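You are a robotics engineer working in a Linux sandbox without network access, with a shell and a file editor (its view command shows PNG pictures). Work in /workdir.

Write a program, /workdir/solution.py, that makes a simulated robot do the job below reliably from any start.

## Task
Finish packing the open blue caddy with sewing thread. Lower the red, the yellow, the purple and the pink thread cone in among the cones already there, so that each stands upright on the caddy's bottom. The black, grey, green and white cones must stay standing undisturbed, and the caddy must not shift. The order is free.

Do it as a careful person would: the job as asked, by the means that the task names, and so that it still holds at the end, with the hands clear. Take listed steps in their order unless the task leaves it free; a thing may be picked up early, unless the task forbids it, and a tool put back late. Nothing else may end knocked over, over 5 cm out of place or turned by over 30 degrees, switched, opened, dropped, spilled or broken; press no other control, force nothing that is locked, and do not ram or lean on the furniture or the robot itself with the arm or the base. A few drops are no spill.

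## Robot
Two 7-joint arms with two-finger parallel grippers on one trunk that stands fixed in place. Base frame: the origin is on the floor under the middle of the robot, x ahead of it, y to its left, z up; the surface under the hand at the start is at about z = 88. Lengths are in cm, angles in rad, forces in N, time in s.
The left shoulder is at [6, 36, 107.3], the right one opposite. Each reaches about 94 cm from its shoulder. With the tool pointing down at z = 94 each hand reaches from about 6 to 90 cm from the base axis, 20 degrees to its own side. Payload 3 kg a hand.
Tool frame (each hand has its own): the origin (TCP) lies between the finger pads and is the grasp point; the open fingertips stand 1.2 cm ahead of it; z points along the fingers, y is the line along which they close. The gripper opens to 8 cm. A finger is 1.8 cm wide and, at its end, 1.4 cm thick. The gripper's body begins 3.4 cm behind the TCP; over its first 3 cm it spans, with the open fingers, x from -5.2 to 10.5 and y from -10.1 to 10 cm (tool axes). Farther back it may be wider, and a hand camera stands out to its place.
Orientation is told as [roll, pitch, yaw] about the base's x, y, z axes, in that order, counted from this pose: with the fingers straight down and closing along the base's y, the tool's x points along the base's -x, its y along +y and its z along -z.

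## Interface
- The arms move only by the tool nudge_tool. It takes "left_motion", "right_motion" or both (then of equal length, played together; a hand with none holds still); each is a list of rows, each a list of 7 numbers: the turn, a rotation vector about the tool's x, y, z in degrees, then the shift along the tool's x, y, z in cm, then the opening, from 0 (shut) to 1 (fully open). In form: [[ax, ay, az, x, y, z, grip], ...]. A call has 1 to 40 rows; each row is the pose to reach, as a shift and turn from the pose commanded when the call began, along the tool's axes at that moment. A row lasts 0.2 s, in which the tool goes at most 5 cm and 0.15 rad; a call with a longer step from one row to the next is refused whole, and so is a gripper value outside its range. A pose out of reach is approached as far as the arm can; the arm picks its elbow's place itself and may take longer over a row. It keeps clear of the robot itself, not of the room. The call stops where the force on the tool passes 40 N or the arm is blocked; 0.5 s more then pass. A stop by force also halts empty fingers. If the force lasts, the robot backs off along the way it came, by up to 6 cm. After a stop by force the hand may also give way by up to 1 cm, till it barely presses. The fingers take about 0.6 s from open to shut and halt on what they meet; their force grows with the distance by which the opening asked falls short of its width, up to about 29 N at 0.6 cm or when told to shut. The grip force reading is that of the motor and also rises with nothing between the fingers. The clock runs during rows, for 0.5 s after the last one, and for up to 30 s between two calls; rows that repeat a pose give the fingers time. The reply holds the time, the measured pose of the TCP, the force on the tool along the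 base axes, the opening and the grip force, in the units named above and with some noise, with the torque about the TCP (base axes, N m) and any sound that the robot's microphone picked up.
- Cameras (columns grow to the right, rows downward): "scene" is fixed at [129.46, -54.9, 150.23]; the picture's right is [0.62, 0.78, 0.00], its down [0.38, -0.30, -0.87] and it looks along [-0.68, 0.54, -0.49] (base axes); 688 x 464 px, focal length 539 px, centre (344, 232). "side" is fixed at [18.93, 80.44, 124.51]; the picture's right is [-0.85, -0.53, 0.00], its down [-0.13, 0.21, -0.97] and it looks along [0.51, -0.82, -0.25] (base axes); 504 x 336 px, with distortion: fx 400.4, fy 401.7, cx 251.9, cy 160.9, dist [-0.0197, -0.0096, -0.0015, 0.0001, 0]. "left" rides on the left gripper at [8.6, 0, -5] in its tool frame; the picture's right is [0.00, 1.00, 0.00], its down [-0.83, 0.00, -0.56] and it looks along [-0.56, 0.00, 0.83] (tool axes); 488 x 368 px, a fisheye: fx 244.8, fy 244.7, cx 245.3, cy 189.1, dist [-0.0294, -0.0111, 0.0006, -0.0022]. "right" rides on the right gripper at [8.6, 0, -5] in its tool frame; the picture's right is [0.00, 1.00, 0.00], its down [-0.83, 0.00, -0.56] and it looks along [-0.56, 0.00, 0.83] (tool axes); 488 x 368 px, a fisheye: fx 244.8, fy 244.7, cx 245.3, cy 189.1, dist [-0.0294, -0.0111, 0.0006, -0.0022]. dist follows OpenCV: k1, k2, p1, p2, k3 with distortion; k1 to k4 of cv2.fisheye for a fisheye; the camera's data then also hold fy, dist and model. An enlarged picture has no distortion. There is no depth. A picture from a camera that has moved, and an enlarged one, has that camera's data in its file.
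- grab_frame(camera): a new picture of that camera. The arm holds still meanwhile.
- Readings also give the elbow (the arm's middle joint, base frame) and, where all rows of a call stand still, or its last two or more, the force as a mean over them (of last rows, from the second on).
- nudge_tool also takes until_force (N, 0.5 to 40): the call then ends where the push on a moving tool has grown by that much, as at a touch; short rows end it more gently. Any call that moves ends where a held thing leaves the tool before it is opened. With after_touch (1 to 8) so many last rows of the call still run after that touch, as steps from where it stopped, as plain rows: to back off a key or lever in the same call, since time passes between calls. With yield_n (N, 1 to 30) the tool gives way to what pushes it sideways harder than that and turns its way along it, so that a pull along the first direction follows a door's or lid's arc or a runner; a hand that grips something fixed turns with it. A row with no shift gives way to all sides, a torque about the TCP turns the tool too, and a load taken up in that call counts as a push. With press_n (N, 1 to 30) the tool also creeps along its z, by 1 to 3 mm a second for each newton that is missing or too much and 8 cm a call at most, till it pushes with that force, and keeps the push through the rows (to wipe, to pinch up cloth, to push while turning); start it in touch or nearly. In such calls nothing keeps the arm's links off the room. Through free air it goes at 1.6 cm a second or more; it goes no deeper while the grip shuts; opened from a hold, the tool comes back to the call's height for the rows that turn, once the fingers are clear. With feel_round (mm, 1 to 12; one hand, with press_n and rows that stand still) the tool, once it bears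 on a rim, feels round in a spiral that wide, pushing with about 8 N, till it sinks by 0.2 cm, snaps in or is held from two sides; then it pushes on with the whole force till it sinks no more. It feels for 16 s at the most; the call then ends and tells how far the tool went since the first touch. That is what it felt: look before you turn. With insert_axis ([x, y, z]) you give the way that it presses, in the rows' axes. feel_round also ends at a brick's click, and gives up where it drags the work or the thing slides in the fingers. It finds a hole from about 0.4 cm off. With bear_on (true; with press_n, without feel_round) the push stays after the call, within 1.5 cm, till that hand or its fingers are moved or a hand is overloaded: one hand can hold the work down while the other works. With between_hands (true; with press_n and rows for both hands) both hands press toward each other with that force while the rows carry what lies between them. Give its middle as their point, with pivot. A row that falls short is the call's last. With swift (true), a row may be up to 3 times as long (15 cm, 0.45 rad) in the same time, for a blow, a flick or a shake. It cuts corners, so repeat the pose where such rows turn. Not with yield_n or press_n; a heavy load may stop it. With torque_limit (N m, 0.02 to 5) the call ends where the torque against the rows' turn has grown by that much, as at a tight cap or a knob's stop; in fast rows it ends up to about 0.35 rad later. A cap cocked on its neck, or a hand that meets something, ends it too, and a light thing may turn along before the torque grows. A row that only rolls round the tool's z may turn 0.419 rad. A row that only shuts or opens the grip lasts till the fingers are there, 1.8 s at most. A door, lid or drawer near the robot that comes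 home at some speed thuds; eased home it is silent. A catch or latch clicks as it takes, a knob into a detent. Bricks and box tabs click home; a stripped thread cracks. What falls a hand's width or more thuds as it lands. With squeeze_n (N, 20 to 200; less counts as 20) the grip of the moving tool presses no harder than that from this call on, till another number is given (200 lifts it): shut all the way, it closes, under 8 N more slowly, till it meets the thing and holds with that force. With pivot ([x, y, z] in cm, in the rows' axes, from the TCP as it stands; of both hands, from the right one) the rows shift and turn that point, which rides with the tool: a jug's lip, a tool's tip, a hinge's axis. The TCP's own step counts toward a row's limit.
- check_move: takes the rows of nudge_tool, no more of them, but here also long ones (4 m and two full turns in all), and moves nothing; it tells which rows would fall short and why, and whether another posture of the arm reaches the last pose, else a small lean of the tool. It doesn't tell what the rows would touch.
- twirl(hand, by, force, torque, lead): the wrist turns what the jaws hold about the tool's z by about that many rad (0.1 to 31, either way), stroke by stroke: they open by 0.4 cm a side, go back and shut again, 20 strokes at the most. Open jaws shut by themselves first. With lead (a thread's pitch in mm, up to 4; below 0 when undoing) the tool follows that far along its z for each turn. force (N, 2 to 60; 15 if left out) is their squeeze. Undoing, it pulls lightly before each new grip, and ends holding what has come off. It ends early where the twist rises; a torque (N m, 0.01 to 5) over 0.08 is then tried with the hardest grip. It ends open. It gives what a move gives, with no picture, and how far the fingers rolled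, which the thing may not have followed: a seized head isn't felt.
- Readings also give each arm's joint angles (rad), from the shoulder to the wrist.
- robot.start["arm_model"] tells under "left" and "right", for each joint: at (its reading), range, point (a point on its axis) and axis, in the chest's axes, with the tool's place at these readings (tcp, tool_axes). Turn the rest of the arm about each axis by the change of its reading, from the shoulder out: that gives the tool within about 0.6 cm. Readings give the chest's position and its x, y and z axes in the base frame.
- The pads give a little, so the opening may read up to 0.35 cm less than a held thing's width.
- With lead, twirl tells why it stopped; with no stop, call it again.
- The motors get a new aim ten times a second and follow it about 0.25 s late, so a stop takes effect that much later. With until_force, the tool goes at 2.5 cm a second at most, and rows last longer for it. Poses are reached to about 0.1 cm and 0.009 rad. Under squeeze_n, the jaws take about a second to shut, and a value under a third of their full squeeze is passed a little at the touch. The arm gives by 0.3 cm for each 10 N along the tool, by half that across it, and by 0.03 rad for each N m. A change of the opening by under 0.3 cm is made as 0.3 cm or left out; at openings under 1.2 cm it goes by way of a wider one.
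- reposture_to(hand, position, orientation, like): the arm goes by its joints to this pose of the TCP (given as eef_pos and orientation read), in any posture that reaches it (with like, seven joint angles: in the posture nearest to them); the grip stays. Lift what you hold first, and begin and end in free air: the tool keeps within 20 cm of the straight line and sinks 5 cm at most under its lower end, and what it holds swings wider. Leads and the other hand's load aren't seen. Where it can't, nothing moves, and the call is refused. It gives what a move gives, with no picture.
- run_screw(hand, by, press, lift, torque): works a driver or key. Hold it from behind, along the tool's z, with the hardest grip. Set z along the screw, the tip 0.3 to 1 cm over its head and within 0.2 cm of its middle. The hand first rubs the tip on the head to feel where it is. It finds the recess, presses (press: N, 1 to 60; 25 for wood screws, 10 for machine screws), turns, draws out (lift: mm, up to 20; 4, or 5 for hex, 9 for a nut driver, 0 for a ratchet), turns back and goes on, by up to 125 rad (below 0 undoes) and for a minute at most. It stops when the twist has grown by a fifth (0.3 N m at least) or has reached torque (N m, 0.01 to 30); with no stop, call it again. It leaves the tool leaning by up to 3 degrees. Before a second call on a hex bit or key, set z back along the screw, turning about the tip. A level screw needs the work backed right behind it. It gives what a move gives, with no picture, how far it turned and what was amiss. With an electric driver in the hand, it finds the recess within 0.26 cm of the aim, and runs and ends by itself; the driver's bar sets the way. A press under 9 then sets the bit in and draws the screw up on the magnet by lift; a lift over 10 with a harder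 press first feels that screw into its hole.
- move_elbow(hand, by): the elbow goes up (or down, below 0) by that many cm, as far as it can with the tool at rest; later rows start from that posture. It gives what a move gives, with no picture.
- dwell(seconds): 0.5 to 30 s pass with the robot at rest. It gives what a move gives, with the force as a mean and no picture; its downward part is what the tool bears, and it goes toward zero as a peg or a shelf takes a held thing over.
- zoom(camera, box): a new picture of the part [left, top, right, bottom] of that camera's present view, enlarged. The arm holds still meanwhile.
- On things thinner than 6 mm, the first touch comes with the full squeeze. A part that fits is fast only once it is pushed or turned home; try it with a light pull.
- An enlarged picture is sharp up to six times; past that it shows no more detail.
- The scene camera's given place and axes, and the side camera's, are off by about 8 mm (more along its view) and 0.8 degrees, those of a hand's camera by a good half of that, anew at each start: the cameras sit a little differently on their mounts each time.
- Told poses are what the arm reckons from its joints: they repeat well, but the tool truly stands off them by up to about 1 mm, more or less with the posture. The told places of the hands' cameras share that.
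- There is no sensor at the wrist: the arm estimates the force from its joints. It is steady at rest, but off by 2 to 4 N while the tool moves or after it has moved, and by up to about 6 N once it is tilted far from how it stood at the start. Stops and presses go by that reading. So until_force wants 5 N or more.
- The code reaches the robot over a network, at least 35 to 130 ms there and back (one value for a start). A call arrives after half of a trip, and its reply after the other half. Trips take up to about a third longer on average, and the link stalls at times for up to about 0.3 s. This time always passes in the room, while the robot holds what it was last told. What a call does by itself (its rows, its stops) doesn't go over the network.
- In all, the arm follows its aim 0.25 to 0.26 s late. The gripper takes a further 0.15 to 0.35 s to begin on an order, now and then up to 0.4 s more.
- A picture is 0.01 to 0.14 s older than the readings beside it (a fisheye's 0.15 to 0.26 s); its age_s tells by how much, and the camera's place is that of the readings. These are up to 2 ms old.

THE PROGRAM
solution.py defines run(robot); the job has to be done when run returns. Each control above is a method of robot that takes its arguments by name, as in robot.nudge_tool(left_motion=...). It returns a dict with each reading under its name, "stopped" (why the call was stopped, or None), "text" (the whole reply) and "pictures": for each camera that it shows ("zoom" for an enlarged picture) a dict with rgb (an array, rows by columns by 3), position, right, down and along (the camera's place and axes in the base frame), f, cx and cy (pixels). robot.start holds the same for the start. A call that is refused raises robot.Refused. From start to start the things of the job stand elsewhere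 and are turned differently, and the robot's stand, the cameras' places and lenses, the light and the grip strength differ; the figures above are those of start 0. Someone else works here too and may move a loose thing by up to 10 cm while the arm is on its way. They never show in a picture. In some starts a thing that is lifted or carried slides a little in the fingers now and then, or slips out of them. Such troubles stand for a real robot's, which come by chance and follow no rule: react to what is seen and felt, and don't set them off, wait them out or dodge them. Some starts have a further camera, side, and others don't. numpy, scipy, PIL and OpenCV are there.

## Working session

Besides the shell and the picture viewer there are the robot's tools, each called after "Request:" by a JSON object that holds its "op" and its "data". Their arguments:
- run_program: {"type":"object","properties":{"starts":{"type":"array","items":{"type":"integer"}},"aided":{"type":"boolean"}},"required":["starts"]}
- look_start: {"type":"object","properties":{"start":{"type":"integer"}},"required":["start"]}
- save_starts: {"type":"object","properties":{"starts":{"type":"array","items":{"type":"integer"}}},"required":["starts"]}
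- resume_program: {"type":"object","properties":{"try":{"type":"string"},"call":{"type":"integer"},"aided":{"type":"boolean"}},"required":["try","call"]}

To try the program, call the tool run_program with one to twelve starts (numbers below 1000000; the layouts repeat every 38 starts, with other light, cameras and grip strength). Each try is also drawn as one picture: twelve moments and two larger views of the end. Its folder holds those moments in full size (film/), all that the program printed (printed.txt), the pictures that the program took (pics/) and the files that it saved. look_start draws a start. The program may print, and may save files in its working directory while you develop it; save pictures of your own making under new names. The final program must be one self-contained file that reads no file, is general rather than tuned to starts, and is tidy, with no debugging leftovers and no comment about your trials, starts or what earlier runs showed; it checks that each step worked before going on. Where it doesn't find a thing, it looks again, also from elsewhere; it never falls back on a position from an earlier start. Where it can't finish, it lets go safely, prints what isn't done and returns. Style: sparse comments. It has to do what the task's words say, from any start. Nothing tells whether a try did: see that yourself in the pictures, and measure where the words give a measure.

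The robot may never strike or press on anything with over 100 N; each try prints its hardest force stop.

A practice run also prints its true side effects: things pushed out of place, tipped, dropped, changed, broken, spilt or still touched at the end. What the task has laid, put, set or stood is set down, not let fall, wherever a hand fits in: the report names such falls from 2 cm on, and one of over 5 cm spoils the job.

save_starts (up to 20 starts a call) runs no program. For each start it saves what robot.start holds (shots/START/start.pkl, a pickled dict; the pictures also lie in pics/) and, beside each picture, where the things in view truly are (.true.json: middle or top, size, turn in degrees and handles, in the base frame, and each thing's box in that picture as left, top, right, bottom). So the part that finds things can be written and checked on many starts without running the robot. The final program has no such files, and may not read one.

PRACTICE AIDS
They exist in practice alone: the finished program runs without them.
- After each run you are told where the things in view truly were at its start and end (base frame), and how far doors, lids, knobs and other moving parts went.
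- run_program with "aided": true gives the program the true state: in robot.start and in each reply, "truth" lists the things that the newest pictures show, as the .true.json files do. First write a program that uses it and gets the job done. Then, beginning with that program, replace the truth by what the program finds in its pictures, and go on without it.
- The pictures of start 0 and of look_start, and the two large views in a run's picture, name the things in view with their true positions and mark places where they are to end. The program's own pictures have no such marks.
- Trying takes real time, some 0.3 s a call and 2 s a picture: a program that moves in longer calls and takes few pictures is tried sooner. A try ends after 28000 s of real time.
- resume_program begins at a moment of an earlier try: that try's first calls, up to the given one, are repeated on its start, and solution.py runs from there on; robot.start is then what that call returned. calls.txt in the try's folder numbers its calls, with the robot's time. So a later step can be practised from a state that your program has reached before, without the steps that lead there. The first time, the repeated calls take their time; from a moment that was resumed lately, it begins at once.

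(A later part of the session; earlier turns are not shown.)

Request:
{"op": "run_program", "data": {"starts": [150,151,152,153,154,155,156,157,158,159,160,161], "aided": false}}

```text
start 150: the program ran to its end; ended at 397 s after 199 calls; force stops 0; side effects: none; picture: runs/039_start150/film.png
truly, at the start (base frame, cm): thread cone middle [54.5, 25.5, 93.7], turned -152.0 degrees; room caddy top [66.2, -2.0, 88.3], turned -90.0 degrees; thread cone middle [90.5, 37.3, 93.7], turned -106.0 degrees; thread cone middle [53.2, -26.9, 93.7], turned -158.0 degrees; thread cone middle [86.2, -33.1, 93.7], turned -93.0 degrees; thread cone middle [72.7, 8.5, 94.1], turned 180.0 degrees; thread cone middle [72.7, -12.5, 94.1], turned 180.0 degrees; thread cone middle [59.7, 8.5, 94.1], turned 180.0 degrees; thread cone middle [59.7, -12.5, 94.1], turned 180.0 degrees; room caddy middle [66.2, -2.0, 93.0], turned -90.0 degrees; laundry list pad middle [68.0, -48.0, 88.4], turned -86.0 degrees; film sleeve middle [75.0, 45.0, 88.0], its own corners [[85.0, 58.0, 88.0], [65.0, 58.0, 88.0], [65.0, 32.0, 88.0], [85.0, 32.0, 88.0]], 100% lying open
truly, at the end (base frame, cm): thread cone middle [66.1, 3.5, 94.1], turned -153.0 degrees; room caddy top [66.2, -2.0, 88.3], turned -90.0 degrees; thread cone middle [60.1, -2.1, 94.1], turned -141.0 degrees; thread cone middle [72.0, -2.1, 94.1], turned -141.0 degrees; thread cone middle [66.0, -7.7, 94.1], turned -88.0 degrees; thread cone middle [72.7, 8.5, 94.1], turned 180.0 degrees; thread cone middle [72.7, -12.5, 94.1], turned 180.0 degrees; thread cone middle [59.7, 8.5, 94.1], turned 180.0 degrees; thread cone middle [59.7, -12.5, 94.1], turned 180.0 degrees; laundry list pad middle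 [68.0, -48.0, 88.4], turned -86.0 degrees; film sleeve middle [75.0, 45.0, 88.0], its own corners [[85.0, 58.0, 88.0], [65.0, 58.0, 88.0], [65.0, 32.0, 88.0], [85.0, 32.0, 88.0]], 100% lying open
truly, parts that move: tickets drawer slides from 0 (shut) to 390 (open) mm: 0 at the start, 0 to 0 on the way, 0 at the end; bag sealer timer dial turns from -80 (shut) to 80 (open) degrees: -80 at the start, -80 to -80 on the way, -80 at the end; ticket printer print key slides from 0 (shut) to 3 (open) mm: -0 at the start, -0 to -0 on the way, -0 at the end; ticket printer power switch turns from 0 (shut) to 24 (open) degrees: -0 at the start, -0 to -0 on the way, -0 at the end; ticket printer lid turns from 0 (shut) to 95 (open) degrees: -0 at the start, -0 to -0 on the way, -0 at the end; bag sealer arm turns from 0 (shut) to 18 (open) degrees: -0 at the start, -0 to -0 on the way, -0 at the end
pink: the cone slipped out; looking for it again
yellow: the cone slipped out; looking for it again
All four cones stand in the caddy.

start 151: the program ran to its end; ended at 300 s after 144 calls; force stops 0; side effects: none; picture: runs/039_start151/film.png
truly, at the start (base frame, cm): thread cone middle [55.8, 41.4, 93.7], turned 133.0 degrees; room caddy top [63.8, -2.0, 88.3], turned -90.0 degrees; thread cone middle [86.3, 24.5, 93.7], turned 50.0 degrees; thread cone middle [64.3, -30.1, 93.7], turned -121.0 degrees; thread cone middle [76.5, -23.2, 93.7], turned -99.0 degrees; thread cone middle [70.3, 8.5, 94.1], turned 180.0 degrees; thread cone middle [70.3, -12.5, 94.1], turned 180.0 degrees; thread cone middle [57.3, 8.5, 94.1], turned 180.0 degrees; thread cone middle [57.3, -12.5, 94.1], turned 180.0 degrees; room caddy middle [63.8, -2.0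, 93.0], turned -90.0 degrees; film sleeve middle [75.0, 45.0, 88.0], its own corners [[85.0, 58.0, 88.0], [65.0, 58.0, 88.0], [65.0, 32.0, 88.0], [85.0, 32.0, 88.0]], 100% lying open; laundry list pad middle [68.0, -48.0, 88.4], turned -86.0 degrees; bag sealer timer dial middle [96.8, 30.0, 91.2], turned to -80.0 degrees (shut -80.0, open 80.0)
truly, at the end (base frame, cm): thread cone middle [63.5, 3.7, 94.1], turned 112.0 degrees; room caddy top [63.8, -2.0, 88.3], turned -90.0 degrees; thread cone middle [57.8, -2.1, 94.1], turned 32.0 degrees; thread cone middle [63.7, -8.0, 94.1], turned -41.0 degrees; thread cone middle [69.5, -2.1, 94.1], turned -53.0 degrees; thread cone middle [70.3, 8.5, 94.1], turned 180.0 degrees; thread cone middle [70.3, -12.5, 94.1], turned 180.0 degrees; thread cone middle [57.3, 8.5, 94.1], turned 180.0 degrees; thread cone middle [57.3, -12.5, 94.1], turned 180.0 degrees; laundry list pad middle [68.0, -48.0, 88.4], turned -86.0 degrees; film sleeve middle [75.0, 45.0, 88.0], its own corners [[85.0, 58.0, 88.0], [65.0, 58.0, 88.0], [65.0, 32.0, 88.0], [85.0, 32.0, 88.0]], 100% lying open
truly, parts that move: bag sealer timer dial turns from -80 (shut) to 80 (open) degrees: -80 at the start, -80 to -80 on the way, -80 at the end; tickets drawer slides from 0 (shut) to 390 (open) mm: 0 at the start, 0 to 0 on the way, 0 at the end; ticket printer power switch turns from 0 (shut) to 24 (open) degrees: -0 at the start, -0 to -0 on the way, -0 at the end; bag sealer arm turns from 0 (shut) to 18 (open) degrees: -0 at the start, -0 to -0 on the way, -0 at the end
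All four cones stand in the caddy.

start 152: the program ran to its end; ended at 293 s after 144 calls; force stops 0; side effects: none; picture: runs/039_start152/film.png
truly, at the start (base frame, cm): thread cone middle [55.4, 18.4, 93.7], turned -37.0 degrees; room caddy top [62.5, -2.0, 88.3], turned -90.0 degrees; thread cone middle [90.9, 32.3, 93.7], turned -131.0 degrees; thread cone middle [53.5, -39.8, 93.7], turned 17.0 degrees; thread cone middle [68.6, -31.7, 93.7], turned -71.0 degrees; thread cone middle [69.0, 8.5, 94.1], turned 180.0 degrees; thread cone middle [69.0, -12.5, 94.1], turned 180.0 degrees; thread cone middle [56.0, 8.5, 94.1], turned 180.0 degrees; thread cone middle [56.0, -12.5, 94.1], turned 180.0 degrees; laundry list pad middle [68.0, -48.0, 88.4], turned -86.0 degrees; room caddy middle [62.5, -2.0, 93.0], turned -90.0 degrees; film sleeve middle [75.0, 45.0, 88.0], its own corners [[85.0, 58.0, 88.0], [65.0, 58.0, 88.0], [65.0, 32.0, 88.0], [85.0, 32.0, 88.0]], 100% lying open
truly, at the end (base frame, cm): thread cone middle [62.6, 3.9, 94.1], turned 13.0 degrees; room caddy top [62.5, -2.0, 88.3], turned -90.0 degrees; thread cone middle [56.6, -1.7, 94.1], turned -156.0 degrees; thread cone middle [68.3, -2.2, 94.1], turned 50.0 degrees; thread cone middle [62.5, -7.7, 94.1], turned 12.0 degrees; thread cone middle [69.0, 8.5, 94.1], turned -180.0 degrees; thread cone middle [69.0, -12.5, 94.1], turned -180.0 degrees; thread cone middle [56.0, 8.5, 94.1], turned -180.0 degrees; thread cone middle [56.0, -12.5, 94.1], turned -180.0 degrees; laundry list pad middle [68.0, -48.0, 88.4], turned -86.0 degrees; film sleeve middle [75.0, 45.0, 88.0], its own corners [[85.0, 58.0, 88.0], [65.0, 58.0, 88.0], [65.0, 32.0,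 88.0], [85.0, 32.0, 88.0]], 100% lying open
truly, parts that move: tickets drawer slides from 0 (shut) to 390 (open) mm: 0 at the start, 0 to 0 on the way, 0 at the end; bag sealer timer dial turns from -80 (shut) to 80 (open) degrees: -80 at the start, -80 to -80 on the way, -80 at the end; bag sealer arm turns from 0 (shut) to 18 (open) degrees: -0 at the start, -0 to -0 on the way, -0 at the end; ticket printer power switch turns from 0 (shut) to 24 (open) degrees: -0 at the start, -0 to -0 on the way, -0 at the end
All four cones stand in the caddy.

start 153: the program ran to its end; ended at 312 s after 147 calls; force stops 0; side effects: none; picture: runs/039_start153/film.png
truly, at the start (base frame, cm): thread cone middle [63.3, 28.8, 93.7], turned 92.0 degrees; room caddy top [67.7, -2.0, 88.3], turned -90.0 degrees; thread cone middle [89.5, 20.0, 93.7], turned -53.0 degrees; thread cone middle [72.6, -27.2, 93.7], turned -101.0 degrees; thread cone middle [96.3, -29.0, 93.7], turned -173.0 degrees; thread cone middle [74.2, 8.5, 94.1], turned 180.0 degrees; thread cone middle [74.2, -12.5, 94.1], turned 180.0 degrees; thread cone middle [61.2, 8.5, 94.1], turned 180.0 degrees; thread cone middle [61.2, -12.5, 94.1], turned 180.0 degrees; room caddy middle [67.7, -2.0, 93.0], turned -90.0 degrees; laundry list pad middle [73.0, -48.0, 88.4], turned -86.0 degrees
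truly, at the end (base frame, cm): thread cone middle [68.1, 3.8, 94.1], turned 87.0 degrees; room caddy top [67.7, -2.0, 88.3], turned -90.0 degrees; thread cone middle [62.1, -1.7, 94.1], turned -76.0 degrees; thread cone middle [67.5, -7.9, 94.1], turned -23.0 degrees; thread cone middle [73.7, -2.3, 94.1], turned 179.0 degrees; thread cone middle [74.2, 8.5, 94.1], turned 180.0 degrees; thread cone middle [74.2, -12.5, 94.1], turned 180.0 degrees; thread cone middle [61.2, 8.5, 94.1], turned 180.0 degrees; thread cone middle [61.2, -12.5, 94.1], turned 180.0 degrees; laundry list pad middle [73.0, -48.0, 88.4], turned -86.0 degrees
truly, parts that move: ticket printer print key slides from 0 (shut) to 3 (open) mm: -0 at the start, -0 to -0 on the way, -0 at the end; ticket printer power switch turns from 0 (shut) to 24 (open) degrees: -0 at the start, -0 to -0 on the way, -0 at the end; ticket printer lid turns from 0 (shut) to 95 (open) degrees: -0 at the start, -0 to -0 on the way, -0 at the end; tickets drawer slides from 0 (shut) to 390 (open) mm: 0 at the start, 0 to 0 on the way, 0 at the end; bag sealer timer dial turns from -80 (shut) to 80 (open) degrees: -80 at the start, -80 to -80 on the way, -80 at the end; bag sealer arm turns from 0 (shut) to 18 (open) degrees: -0 at the start, -0 to -0 on the way, -0 at the end
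All four cones stand in the caddy.

start 154: the program ran to its end; ended at 312 s after 156 calls; force stops 0; side effects: none; picture: runs/039_start154/film.png
truly, at the start (base frame, cm): thread cone middle [56.2, 23.7, 93.7], turned -127.0 degrees; room caddy top [83.5, 3.0, 88.3], turned -90.0 degrees; thread cone middle [89.1, 44.1, 93.7], turned 78.0 degrees; thread cone middle [57.9, -20.5, 93.7], turned -59.0 degrees; thread cone middle [76.6, -17.6, 93.7], turned 153.0 degrees; thread cone middle [90.0, 13.5, 94.1], turned 180.0 degrees; thread cone middle [90.0, -7.5, 94.1], turned 180.0 degrees; thread cone middle [77.0, 13.5, 94.1], turned 180.0 degrees; thread cone middle [77.0, -7.5, 94.1], turned 180.0 degrees; laundry list pad middle [68.0, -43.0, 88.4], turned -86.0 degrees; film sleeve middle [75.0, 50.0, 88.0], its own corners [[85.0, 63.0, 88.0], [65.0, 63.0, 88.0], [65.0, 37.0, 88.0], [85.0, 37.0, 88.0]], 100% lying open; room caddy middle [83.5, 3.0, 93.0], turned -90.0 degrees; ink pad middle [74.0, -61.0, 88.6], turned -90.0 degrees
truly, at the end (base frame, cm): thread cone middle [83.4, 9.0, 94.1], turned -123.0 degrees; room caddy top [83.5, 3.0, 88.3], turned -90.0 degrees; thread cone middle [89.1, 3.4, 94.1], turned 72.0 degrees; thread cone middle [83.4, -2.6, 94.1], turned -83.0 degrees; thread cone middle [77.8, 3.1, 94.1], turned 126.0 degrees; thread cone middle [90.0, 13.5, 94.1], turned 180.0 degrees; thread cone middle [90.0, -7.5, 94.1], turned 180.0 degrees; thread cone middle [77.0, 13.5, 94.1], turned 180.0 degrees; thread cone middle [77.0, -7.5, 94.1], turned 180.0 degrees; laundry list pad middle [68.0, -43.0, 88.4], turned -86.0 degrees; film sleeve middle [75.0, 50.0, 88.0], its own corners [[85.0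, 63.0, 88.0], [65.0, 63.0, 88.0], [65.0, 37.0, 88.0], [85.0, 37.0, 88.0]], 100% lying open
truly, parts that move: bag sealer timer dial turns from -80 (shut) to 80 (open) degrees: -80 at the start, -80 to -80 on the way, -80 at the end; bag sealer arm turns from 0 (shut) to 18 (open) degrees: -0 at the start, -0 to -0 on the way, -0 at the end; tickets drawer slides from 0 (shut) to 390 (open) mm: 0 at the start, 0 to 0 on the way, 0 at the end
All four cones stand in the caddy.

start 155: the program ran to its end; ended at 315 s after 146 calls; force stops 0; side effects: none; picture: runs/039_start155/film.png
truly, at the start (base frame, cm): thread cone middle [64.4, -3.9, 93.7], turned -91.0 degrees; room caddy top [80.0, -8.4, 88.3], turned -90.0 degrees; thread cone middle [86.8, 20.1, 93.7], turned 6.0 degrees; thread cone middle [82.8, -30.7, 93.7], turned 25.0 degrees; thread cone middle [93.0, -32.1, 93.7], turned 65.0 degrees; thread cone middle [86.5, 2.1, 94.1], turned 180.0 degrees; thread cone middle [86.5, -18.9, 94.1], turned 180.0 degrees; thread cone middle [73.5, 2.1, 94.1], turned 180.0 degrees; thread cone middle [73.5, -18.9, 94.1], turned 180.0 degrees; laundry list pad middle [73.0, -48.0, 88.4], turned -86.0 degrees; room caddy middle [80.0, -8.4, 93.0], turned -90.0 degrees; film sleeve middle [80.0, 45.0, 88.0], its own corners [[90.0, 58.0, 88.0], [70.0, 58.0, 88.0], [70.0, 32.0, 88.0], [90.0, 32.0, 88.0]], 100% lying open; bag sealer timer dial middle [101.8, 30.0, 91.2], turned to -80.0 degrees (shut -80.0, open 80.0)
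truly, at the end (base frame, cm): thread cone middle [80.1, -14.0, 94.1], turned -13.0 degrees; room caddy top [80.0, -8.4, 88.3], turned -90.0 degrees; thread cone middle [74.0, -8.2, 94.1], turned -36.0 degrees; thread cone middle [80.0, -2.8, 94.1], turned 16.0 degrees; thread cone middle [85.9, -8.3, 94.1], turned 35.0 degrees; thread cone middle [86.5, 2.1, 94.1], turned 180.0 degrees; thread cone middle [86.5, -18.9, 94.1], turned 180.0 degrees; thread cone middle [73.5, 2.1, 94.1], turned 180.0 degrees; thread cone middle [73.5, -18.9, 94.1], turned 180.0 degrees; laundry list pad middle [73.0, -48.0, 88.4], turned -86.0 degrees
truly, parts that move: bag sealer timer dial turns from -80 (shut) to 80 (open) degrees: -80 at the start, -80 to -80 on the way, -80 at the end; ticket printer print key slides from 0 (shut) to 3 (open) mm: -0 at the start, -0 to -0 on the way, -0 at the end; ticket printer power switch turns from 0 (shut) to 24 (open) degrees: -0 at the start, -0 to -0 on the way, -0 at the end; ticket printer lid turns from 0 (shut) to 95 (open) degrees: -0 at the start, -0 to -0 on the way, -0 at the end; tickets drawer slides from 0 (shut) to 390 (open) mm: 0 at the start, 0 to 0 on the way, 0 at the end; bag sealer arm turns from 0 (shut) to 18 (open) degrees: -0 at the start, -0 to -0 on the way, -0 at the end
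All four cones stand in the caddy.

start 156: the program ran to its end; ended at 313 s after 149 calls; force stops 0; side effects: none; picture: runs/039_start156/film.png
truly, at the start (base frame, cm): thread cone middle [54.9, 11.1, 93.7], turned -153.0 degrees; room caddy top [81.0, -2.0, 88.3], turned -90.0 degrees; thread cone middle [86.2, 26.6, 93.7], turned 83.0 degrees; thread cone middle [59.1, -28.0, 93.7], turned 132.0 degrees; thread cone middle [71.6, -36.2, 93.7], turned 87.0 degrees; thread cone middle [87.5, 8.5, 94.1], turned 180.0 degrees; thread cone middle [87.5, -12.5, 94.1], turned 180.0 degrees; thread cone middle [74.5, 8.5, 94.1], turned 180.0 degrees; thread cone middle [74.5, -12.5, 94.1], turned 180.0 degrees; room caddy middle [81.0, -2.0, 93.0], turned -90.0 degrees; laundry list pad middle [68.0, -48.0, 88.4], turned -86.0 degrees; film sleeve middle [75.0, 45.0, 88.0], its own corners [[85.0, 58.0, 88.0], [65.0, 58.0, 88.0], [65.0, 32.0, 88.0], [85.0, 32.0, 88.0]], 100% lying open
truly, at the end (base frame, cm): thread cone middle [80.8, 3.8, 94.1], turned -130.0 degrees; room caddy top [81.0, -2.0, 88.3], turned -90.0 degrees; thread cone middle [75.3, -2.1, 94.1], turned 60.0 degrees; thread cone middle [86.6, -2.1, 94.1], turned 126.0 degrees; thread cone middle [81.0, -7.9, 94.1], turned 93.0 degrees; thread cone middle [87.5, 8.5, 94.1], turned 180.0 degrees; thread cone middle [87.5, -12.5, 94.1], turned 180.0 degrees; thread cone middle [74.5, 8.5, 94.1], turned 180.0 degrees; thread cone middle [74.5, -12.5, 94.1], turned 180.0 degrees; laundry list pad middle [68.0, -48.0, 88.4], turned -86.0 degrees; film sleeve middle [75.0, 45.0, 88.0], its own corners [[85.0, 58.0, 88.0], [65.0, 58.0, 88.0], [65.0, 32.0, 88.0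], [85.0, 32.0, 88.0]], 100% lying open
truly, parts that move: bag sealer timer dial turns from -80 (shut) to 80 (open) degrees: -80 at the start, -80 to -80 on the way, -80 at the end; tickets drawer slides from 0 (shut) to 390 (open) mm: 0 at the start, 0 to 0 on the way, 0 at the end; bag sealer arm turns from 0 (shut) to 18 (open) degrees: -0 at the start, -0 to -0 on the way, -0 at the end; ticket printer power switch turns from 0 (shut) to 24 (open) degrees: -0 at the start, -0 to -0 on the way, -0 at the end; ticket printer print key slides from 0 (shut) to 3 (open) mm: -0 at the start, -0 to -0 on the way, -0 at the end
All four cones stand in the caddy.

start 157: the program ran to its end; ended at 320 s after 148 calls; force stops 0; side effects: none; picture: runs/039_start157/film.png
truly, at the start (base frame, cm): thread cone middle [58.4, 39.2, 93.7], turned 50.0 degrees; room caddy top [84.9, -2.0, 88.3], turned -90.0 degrees; thread cone middle [91.2, 30.6, 93.7], turned -43.0 degrees; thread cone middle [60.8, -24.6, 93.7], turned 137.0 degrees; thread cone middle [83.4, -48.7, 93.7], turned 85.0 degrees; thread cone middle [91.4, 8.5, 94.1], turned 180.0 degrees; thread cone middle [91.4, -12.5, 94.1], turned 180.0 degrees; thread cone middle [78.4, 8.5, 94.1], turned 180.0 degrees; thread cone middle [78.4, -12.5, 94.1], turned 180.0 degrees; laundry list pad middle [68.0, -48.0, 88.4], turned -86.0 degrees
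truly, at the end (base frame, cm): thread cone middle [84.8, 3.9, 94.1], turned 55.0 degrees; room caddy top [84.9, -2.0, 88.3], turned -90.0 degrees; thread cone middle [79.0, -2.2, 94.1], turned -67.0 degrees; thread cone middle [90.1, -2.4, 94.1], turned 127.0 degrees; thread cone middle [84.7, -8.1, 94.1], turned 104.0 degrees; thread cone middle [91.4, 8.5, 94.1], turned 180.0 degrees; thread cone middle [91.4, -12.5, 94.1], turned 180.0 degrees; thread cone middle [78.4, 8.5, 94.1], turned 180.0 degrees; thread cone middle [78.4, -12.5, 94.1], turned 180.0 degrees; laundry list pad middle [68.0, -48.0, 88.4], turned -86.0 degrees; film sleeve middle [75.0, 45.0, 88.0], its own corners [[85.0, 58.0, 88.0], [65.0, 58.0, 88.0], [65.0, 32.0, 88.0], [85.0, 32.0, 88.0]], 100% lying open
truly, parts that move: bag sealer timer dial turns from -80 (shut) to 80 (open) degrees: -80 at the start, -80 to -80 on the way, -80 at the end; bag sealer arm turns from 0 (shut) to 18 (open) degrees: -0 at the start, -0 to -0 on the way, -0 at the end; tickets drawer slides from 0 (shut) to 390 (open) mm: 0 at the start, 0 to 0 on the way, 0 at the end; ticket printer power switch turns from 0 (shut) to 24 (open) degrees: -0 at the start, -0 to -0 on the way, -0 at the end; ticket printer print key slides from 0 (shut) to 3 (open) mm: -0 at the start, -0 to -0 on the way, -0 at the end; ticket printer lid turns from 0 (shut) to 95 (open) degrees: -0 at the start, -0 to -0 on the way, -0 at the end
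All four cones stand in the caddy.

start 158: the program ran to its end; ended at 339 s after 156 calls; force stops 0; side effects: none; picture: runs/039_start158/film.png
truly, at the start (base frame, cm): thread cone middle [61.2, 16.9, 93.7], turned -173.0 degrees; room caddy top [75.0, -6.5, 88.3], turned -90.0 degrees; thread cone middle [83.8, 27.3, 93.7], turned -140.0 degrees; thread cone middle [63.7, -34.0, 93.7], turned 49.0 degrees; thread cone middle [79.8, -36.4, 93.7], turned -85.0 degrees; thread cone middle [81.5, 4.0, 94.1], turned 180.0 degrees; thread cone middle [81.5, -17.0, 94.1], turned 180.0 degrees; thread cone middle [68.5, 4.0, 94.1], turned 180.0 degrees; thread cone middle [68.5, -17.0, 94.1], turned 180.0 degrees; room caddy middle [75.0, -6.5, 93.0], turned -90.0 degrees; laundry list pad middle [68.0, -48.0, 88.4], turned -86.0 degrees; film sleeve middle [75.0, 45.0, 88.0], its own corners [[85.0, 58.0, 88.0], [65.0, 58.0, 88.0], [65.0, 32.0, 88.0], [85.0, 32.0, 88.0]], 100% lying open
truly, at the end (base frame, cm): thread cone middle [75.1, -1.0, 94.1], turned -167.0 degrees; room caddy top [75.0, -6.5, 88.3], turned -90.0 degrees; thread cone middle [69.2, -6.6, 94.1], turned -153.0 degrees; thread cone middle [74.9, -12.3, 94.1], turned 39.0 degrees; thread cone middle [80.9, -6.6, 94.1], turned -53.0 degrees; thread cone middle [81.5, 4.0, 94.1], turned 180.0 degrees; thread cone middle [81.5, -17.0, 94.1], turned 180.0 degrees; thread cone middle [68.5, 4.0, 94.1], turned 180.0 degrees; thread cone middle [68.5, -17.0, 94.1], turned 180.0 degrees; laundry list pad middle [68.0, -48.0, 88.4], turned -86.0 degrees; film sleeve middle [75.0, 45.0, 88.0], its own corners [[85.0, 58.0, 88.0], [65.0, 58.0, 88.0], [65.0, 32.0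, 88.0], [85.0, 32.0, 88.0]], 100% lying open
truly, parts that move: ticket printer power switch turns from 0 (shut) to 24 (open) degrees: -0 at the start, -0 to -0 on the way, -0 at the end; ticket printer print key slides from 0 (shut) to 3 (open) mm: -0 at the start, -0 to -0 on the way, -0 at the end; tickets drawer slides from 0 (shut) to 390 (open) mm: 0 at the start, 0 to 0 on the way, 0 at the end; bag sealer timer dial turns from -80 (shut) to 80 (open) degrees: -80 at the start, -80 to -80 on the way, -80 at the end; bag sealer arm turns from 0 (shut) to 18 (open) degrees: -0 at the start, -0 to -0 on the way, -0 at the end
purple: the cone is not where it was; looking for it again
All four cones stand in the caddy.

start 159: the program ran to its end; ended at 365 s after 180 calls; force stops 0; side effects: none; picture: runs/039_start159/film.png
truly, at the start (base frame, cm): thread cone middle [91.3, 38.7, 93.7], turned 132.0 degrees; room caddy top [83.9, 3.0, 88.3], turned -90.0 degrees; thread cone middle [84.3, 23.3, 93.7], turned 165.0 degrees; thread cone middle [74.5, -17.7, 93.7], turned 76.0 degrees; thread cone middle [88.1, -21.4, 93.7], turned -96.0 degrees; thread cone middle [90.4, 13.5, 94.1], turned 180.0 degrees; thread cone middle [90.4, -7.5, 94.1], turned 180.0 degrees; thread cone middle [77.4, 13.5, 94.1], turned 180.0 degrees; thread cone middle [77.4, -7.5, 94.1], turned 180.0 degrees; laundry list pad middle [68.0, -43.0, 88.4], turned -86.0 degrees; room caddy middle [83.9, 3.0, 93.0], turned -90.0 degrees; film sleeve middle [75.0, 50.0, 88.0], its own corners [[85.0, 63.0, 88.0], [65.0, 63.0, 88.0], [65.0, 37.0, 88.0], [85.0, 37.0, 88.0]], 100% lying open
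truly, at the end (base frame, cm): thread cone middle [90.0, 5.4, 94.1], turned 129.0 degrees; room caddy top [83.9, 3.0, 88.3], turned -90.0 degrees; thread cone middle [82.2, 7.4, 94.1], turned -165.0 degrees; thread cone middle [78.0, 0.7, 94.1], turned 68.0 degrees; thread cone middle [85.5, -1.2, 94.1], turned -102.0 degrees; thread cone middle [90.4, 13.5, 94.1], turned 180.0 degrees; thread cone middle [90.4, -7.5, 94.1], turned 180.0 degrees; thread cone middle [77.4, 13.5, 94.1], turned 180.0 degrees; thread cone middle [77.4, -7.5, 94.1], turned 180.0 degrees; laundry list pad middle [68.0, -43.0, 88.4], turned -86.0 degrees; film sleeve middle [75.0, 50.0, 88.0], its own corners [[85.0, 63.0, 88.0], [65.0, 63.0, 88.0], [65.0, 37.0, 88.0], [85.0, 37.0, 88.0]], 100% lying open
truly, parts that move: bag sealer timer dial turns from -80 (shut) to 80 (open) degrees: -80 at the start, -80 to -80 on the way, -80 at the end; bag sealer arm turns from 0 (shut) to 18 (open) degrees: -0 at the start, -0 to -0 on the way, -0 at the end; ticket printer print key slides from 0 (shut) to 3 (open) mm: -0 at the start, -0 to -0 on the way, -0 at the end; ticket printer power switch turns from 0 (shut) to 24 (open) degrees: -0 at the start, -0 to -0 on the way, -0 at the end; ticket printer lid turns from 0 (shut) to 95 (open) degrees: -0 at the start, -0 to -0 on the way, -0 at the end
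red: the cone slipped out; looking for it again
All four cones stand in the caddy.

start 160: the program ran to its end; ended at 299 s after 143 calls; force stops 0; side effects: none; picture: runs/039_start160/film.png
truly, at the start (base frame, cm): thread cone middle [54.2, 31.4, 93.7], turned -122.0 degrees; room caddy top [75.0, -13.1, 88.3], turned -90.0 degrees; thread cone middle [61.4, 16.9, 93.7], turned 8.0 degrees; thread cone middle [53.6, -17.8, 93.7], turned -11.0 degrees; thread cone middle [88.8, -49.8, 93.7], turned -67.0 degrees; thread cone middle [81.5, -2.6, 94.1], turned 180.0 degrees; thread cone middle [81.5, -23.6, 94.1], turned 180.0 degrees; thread cone middle [68.5, -2.6, 94.1], turned 180.0 degrees; thread cone middle [68.5, -23.6, 94.1], turned 180.0 degrees; room caddy middle [75.0, -13.1, 93.0], turned -90.0 degrees; film sleeve middle [75.0, 40.0, 88.0], its own corners [[85.0, 53.0, 88.0], [65.0, 53.0, 88.0], [65.0, 27.0, 88.0], [85.0, 27.0, 88.0]], 100% lying open; laundry list pad middle [68.0, -53.0, 88.4], turned -86.0 degrees; bag sealer timer dial middle [96.8, 25.0, 91.2], turned to -80.0 degrees (shut -80.0, open 80.0); bag sealer arm middle [102.0, 35.7, 103.9], turned to -0.0 degrees (shut 0.0, open 18.0)
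truly, at the end (base frame, cm): thread cone middle [75.2, -7.5, 94.1], turned -118.0 degrees; room caddy top [75.0, -13.1, 88.3], turned -90.0 degrees; thread cone middle [69.2, -13.0, 94.1], turned 4.0 degrees; thread cone middle [80.9, -13.3, 94.1], turned -60.0 degrees; thread cone middle [74.9, -18.9, 94.1], turned -54.0 degrees; thread cone middle [81.5, -2.6, 94.1], turned 180.0 degrees; thread cone middle [81.5, -23.6, 94.1], turned 180.0 degrees; thread cone middle [68.5, -2.6, 94.1], turned 180.0 degrees; thread cone middle [68.5, -23.6, 94.1], turned 180.0 degrees; laundry list pad middle [68.0, -53.0, 88.4], turned -86.0 degrees; film sleeve middle [75.0, 40.0, 88.0], its own corners [[85.0, 53.0, 88.0], [65.0, 53.0, 88.0], [65.0, 27.0, 88.0], [85.0, 27.0, 88.0]], 100% lying open
truly, parts that move: bag sealer timer dial turns from -80 (shut) to 80 (open) degrees: -80 at the start, -80 to -80 on the way, -80 at the end; bag sealer arm turns from 0 (shut) to 18 (open) degrees: -0 at the start, -0 to -0 on the way, -0 at the end; tickets drawer slides from 0 (shut) to 390 (open) mm: 0 at the start, 0 to 0 on the way, 0 at the end; ticket printer power switch turns from 0 (shut) to 24 (open) degrees: -0 at the start, -0 to -0 on the way, -0 at the end; ticket printer print key slides from 0 (shut) to 3 (open) mm: -0 at the start, -0 to -0 on the way, -0 at the end; ticket printer lid turns from 0 (shut) to 95 (open) degrees: -0 at the start, -0 to -0 on the way, -0 at the end
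All four cones stand in the caddy.

start 161: the program ran to its end; ended at 378 s after 181 calls; force stops 0; side effects: none; picture: runs/039_start161/film.png
truly, at the start (base frame, cm): thread cone middle [65.1, 26.9, 93.7], turned 33.0 degrees; room caddy top [72.7, 3.0, 88.3], turned -90.0 degrees; thread cone middle [80.3, 30.5, 93.7], turned 5.0 degrees; thread cone middle [66.8, -18.6, 93.7], turned 147.0 degrees; thread cone middle [85.1, -18.9, 93.7], turned -144.0 degrees; thread cone middle [79.2, 13.5, 94.1], turned 180.0 degrees; thread cone middle [79.2, -7.5, 94.1], turned 180.0 degrees; thread cone middle [66.2, 13.5, 94.1], turned 180.0 degrees; thread cone middle [66.2, -7.5, 94.1], turned 180.0 degrees; room caddy middle [72.7, 3.0, 93.0], turned -90.0 degrees; laundry list pad middle [73.0, -43.0, 88.4], turned -86.0 degrees
truly, at the end (base frame, cm): thread cone middle [78.6, 3.3, 94.1], turned 24.0 degrees; room caddy top [72.7, 3.0, 88.3], turned -90.0 degrees; thread cone middle [66.9, 3.0, 94.1], turned -5.0 degrees; thread cone middle [72.9, -2.7, 94.1], turned -172.0 degrees; thread cone middle [72.8, 8.8, 94.1], turned -112.0 degrees; thread cone middle [79.2, 13.5, 94.1], turned 180.0 degrees; thread cone middle [79.2, -7.5, 94.1], turned 180.0 degrees; thread cone middle [66.2, 13.5, 94.1], turned 180.0 degrees; thread cone middle [66.2, -7.5, 94.1], turned 180.0 degrees; laundry list pad middle [73.0, -43.0, 88.4], turned -86.0 degrees
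truly, parts that move: bag sealer timer dial turns from -80 (shut) to 80 (open) degrees: -80 at the start, -80 to -80 on the way, -80 at the end; tickets drawer slides from 0 (shut) to 390 (open) mm: 0 at the start, 0 to 0 on the way, 0 at the end; ticket printer power switch turns from 0 (shut) to 24 (open) degrees: -0 at the start, -0 to -0 on the way, -0 at the end; bag sealer arm turns from 0 (shut) to 18 (open) degrees: -0 at the start, -0 to -0 on the way, -0 at the end
red: the cone is not where it was; looking for it again
red: the cone slipped out; looking for it again
All four cones stand in the caddy.
```

View /workdir/runs/039_start150/film.png

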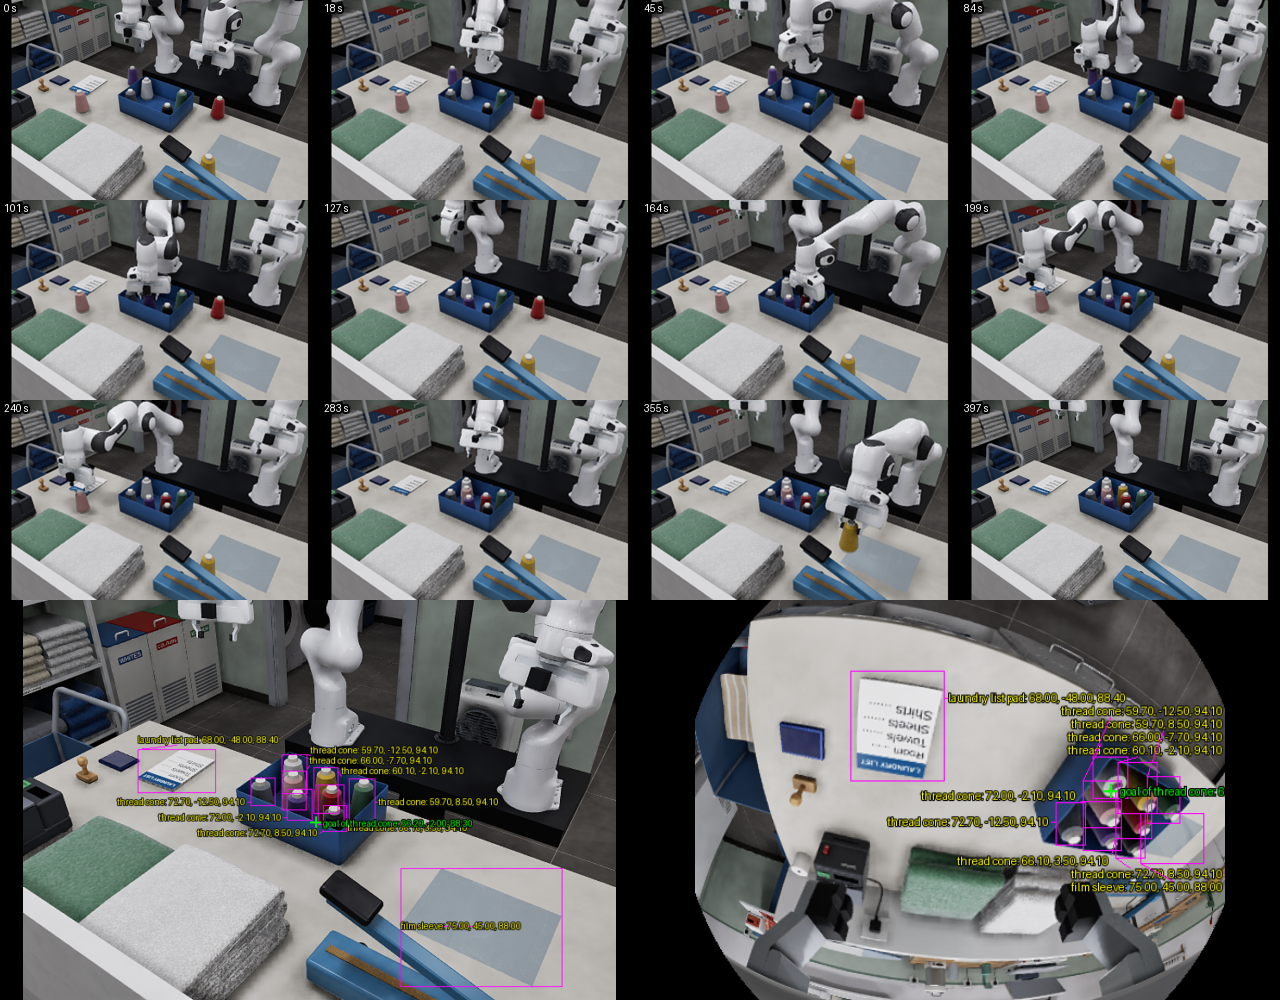

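View /workdir/runs/039_start159/film.png

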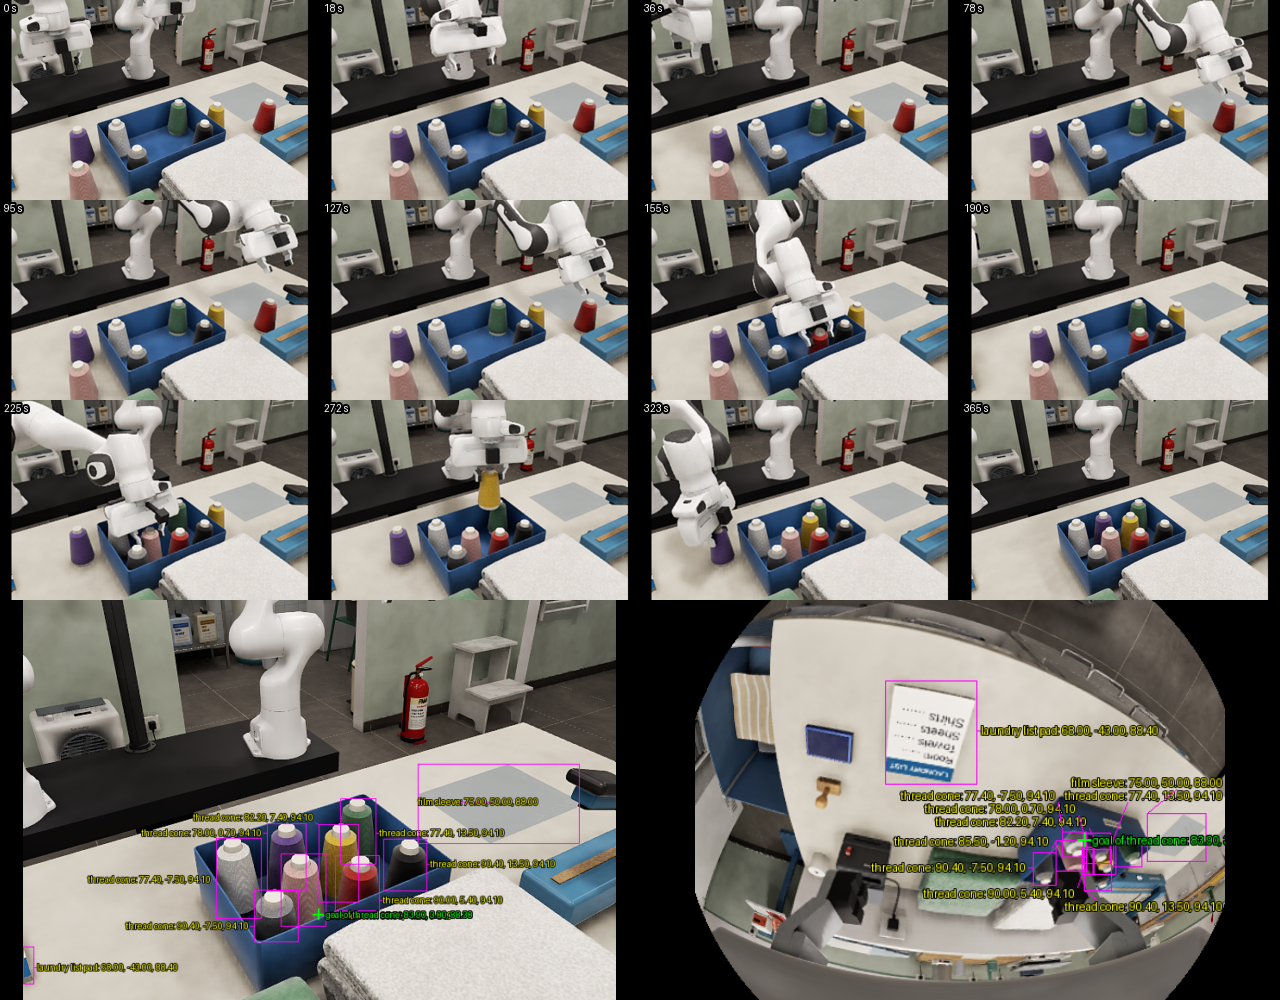

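```bash
cd /workdir; for d in runs/039_start*; do echo "== $d"; cat $d/printed.txt; done; ls runs/039_start150; head -c 1500 runs/039_start150/calls.txt
```

```text
== runs/039_start150
pink: the cone slipped out; looking for it again
yellow: the cone slipped out; looking for it again
All four cones stand in the caddy.
== runs/039_start151
All four cones stand in the caddy.
== runs/039_start152
All four cones stand in the caddy.
== runs/039_start153
All four cones stand in the caddy.
== runs/039_start154
All four cones stand in the caddy.
== runs/039_start155
All four cones stand in the caddy.
== runs/039_start156
All four cones stand in the caddy.
== runs/039_start157
All four cones stand in the caddy.
== runs/039_start158
purple: the cone is not where it was; looking for it again
All four cones stand in the caddy.
== runs/039_start159
red: the cone slipped out; looking for it again
All four cones stand in the caddy.
== runs/039_start160
All four cones stand in the caddy.
== runs/039_start161
red: the cone is not where it was; looking for it again
red: the cone slipped out; looking for it again
All four cones stand in the caddy.
calls.txt
film
film.png
pics
printed.txt
solution.py
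1 1.4 s nudge_tool
2 4.2 s nudge_tool
3 6.8 s nudge_tool
4 6.8 s grab_frame
5 7.0 s grab_frame
6 8.2 s nudge_tool
7 12.0 s nudge_tool
8 15.8 s nudge_tool
9 15.9 s grab_frame
10 17.6 s nudge_tool
11 17.7 s grab_frame
12 21.5 s nudge_tool
13 21.6 s grab_frame
14 25.4 s nudge_tool
15 25.5 s grab_frame
16 29.1 s nudge_tool
17 30.1 s move_elbow
18 31.0 s move_elbow
19 31.9 s move_elbow
20 32.7 s nudge_tool
21 36.6 s nudge_tool
22 40.6 s nudge_tool
23 40.7 s grab_frame
24 44.5 s nudge_tool
25 44.6 s grab_frame
26 48.4 s nudge_tool
27 48.5 s grab_frame
28 67.4 s nudge_tool
29 68.5 s move_elbow
30 69.8 s move_elbow
31 72.2 s nudge_tool
32 72.3 s check_move
33 77.2 s nudge_tool
34 77.3 s grab_frame
35 78.9 s nudge_tool
36 79.0 s grab_frame
37 80.5 s nudge_tool
38 80.6 s grab_frame
39 82.2 s nudge_tool
40 82.2 s grab_frame
41 83.7 s nudge_tool
42 85.6 s nudge_tool
43 88.7 s nudge_tool
44 88.8 s grab_frame
45 90.2 s nudge_tool
46 94.0 s nudge_tool
47 94.1 s grab_frame
48 95.6 s nudge_tool
49 101.4 s nudge_tool
50 104.4 s nudge_tool
51 105.5 s nudge_tool
52 106.5 s nudge_tool
53 107.5 s nudge_tool
54 110.7 s nudge_tool
55 111.8 s nudge_tool
56 115.6 s nudge_tool
57 119.4 s nudge_tool
58 119.5 s grab_frame
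59 126.8 s nudge_tool
60 130.6 s nudge_tool
61 133.0 s nudge_tool
62 133.1 s check_move
63 138.0 s nudge_tool
64 138.1 s grab_frame
65 139.7 s nudge_tool
66 139.7 s grab_frame
67 141.3 s nudge_tool
68 141.4 s grab_frame
69 142.9 s nudge_tool
70 143.0 s grab_frame
71 144.5 s nudge_tool
7
```

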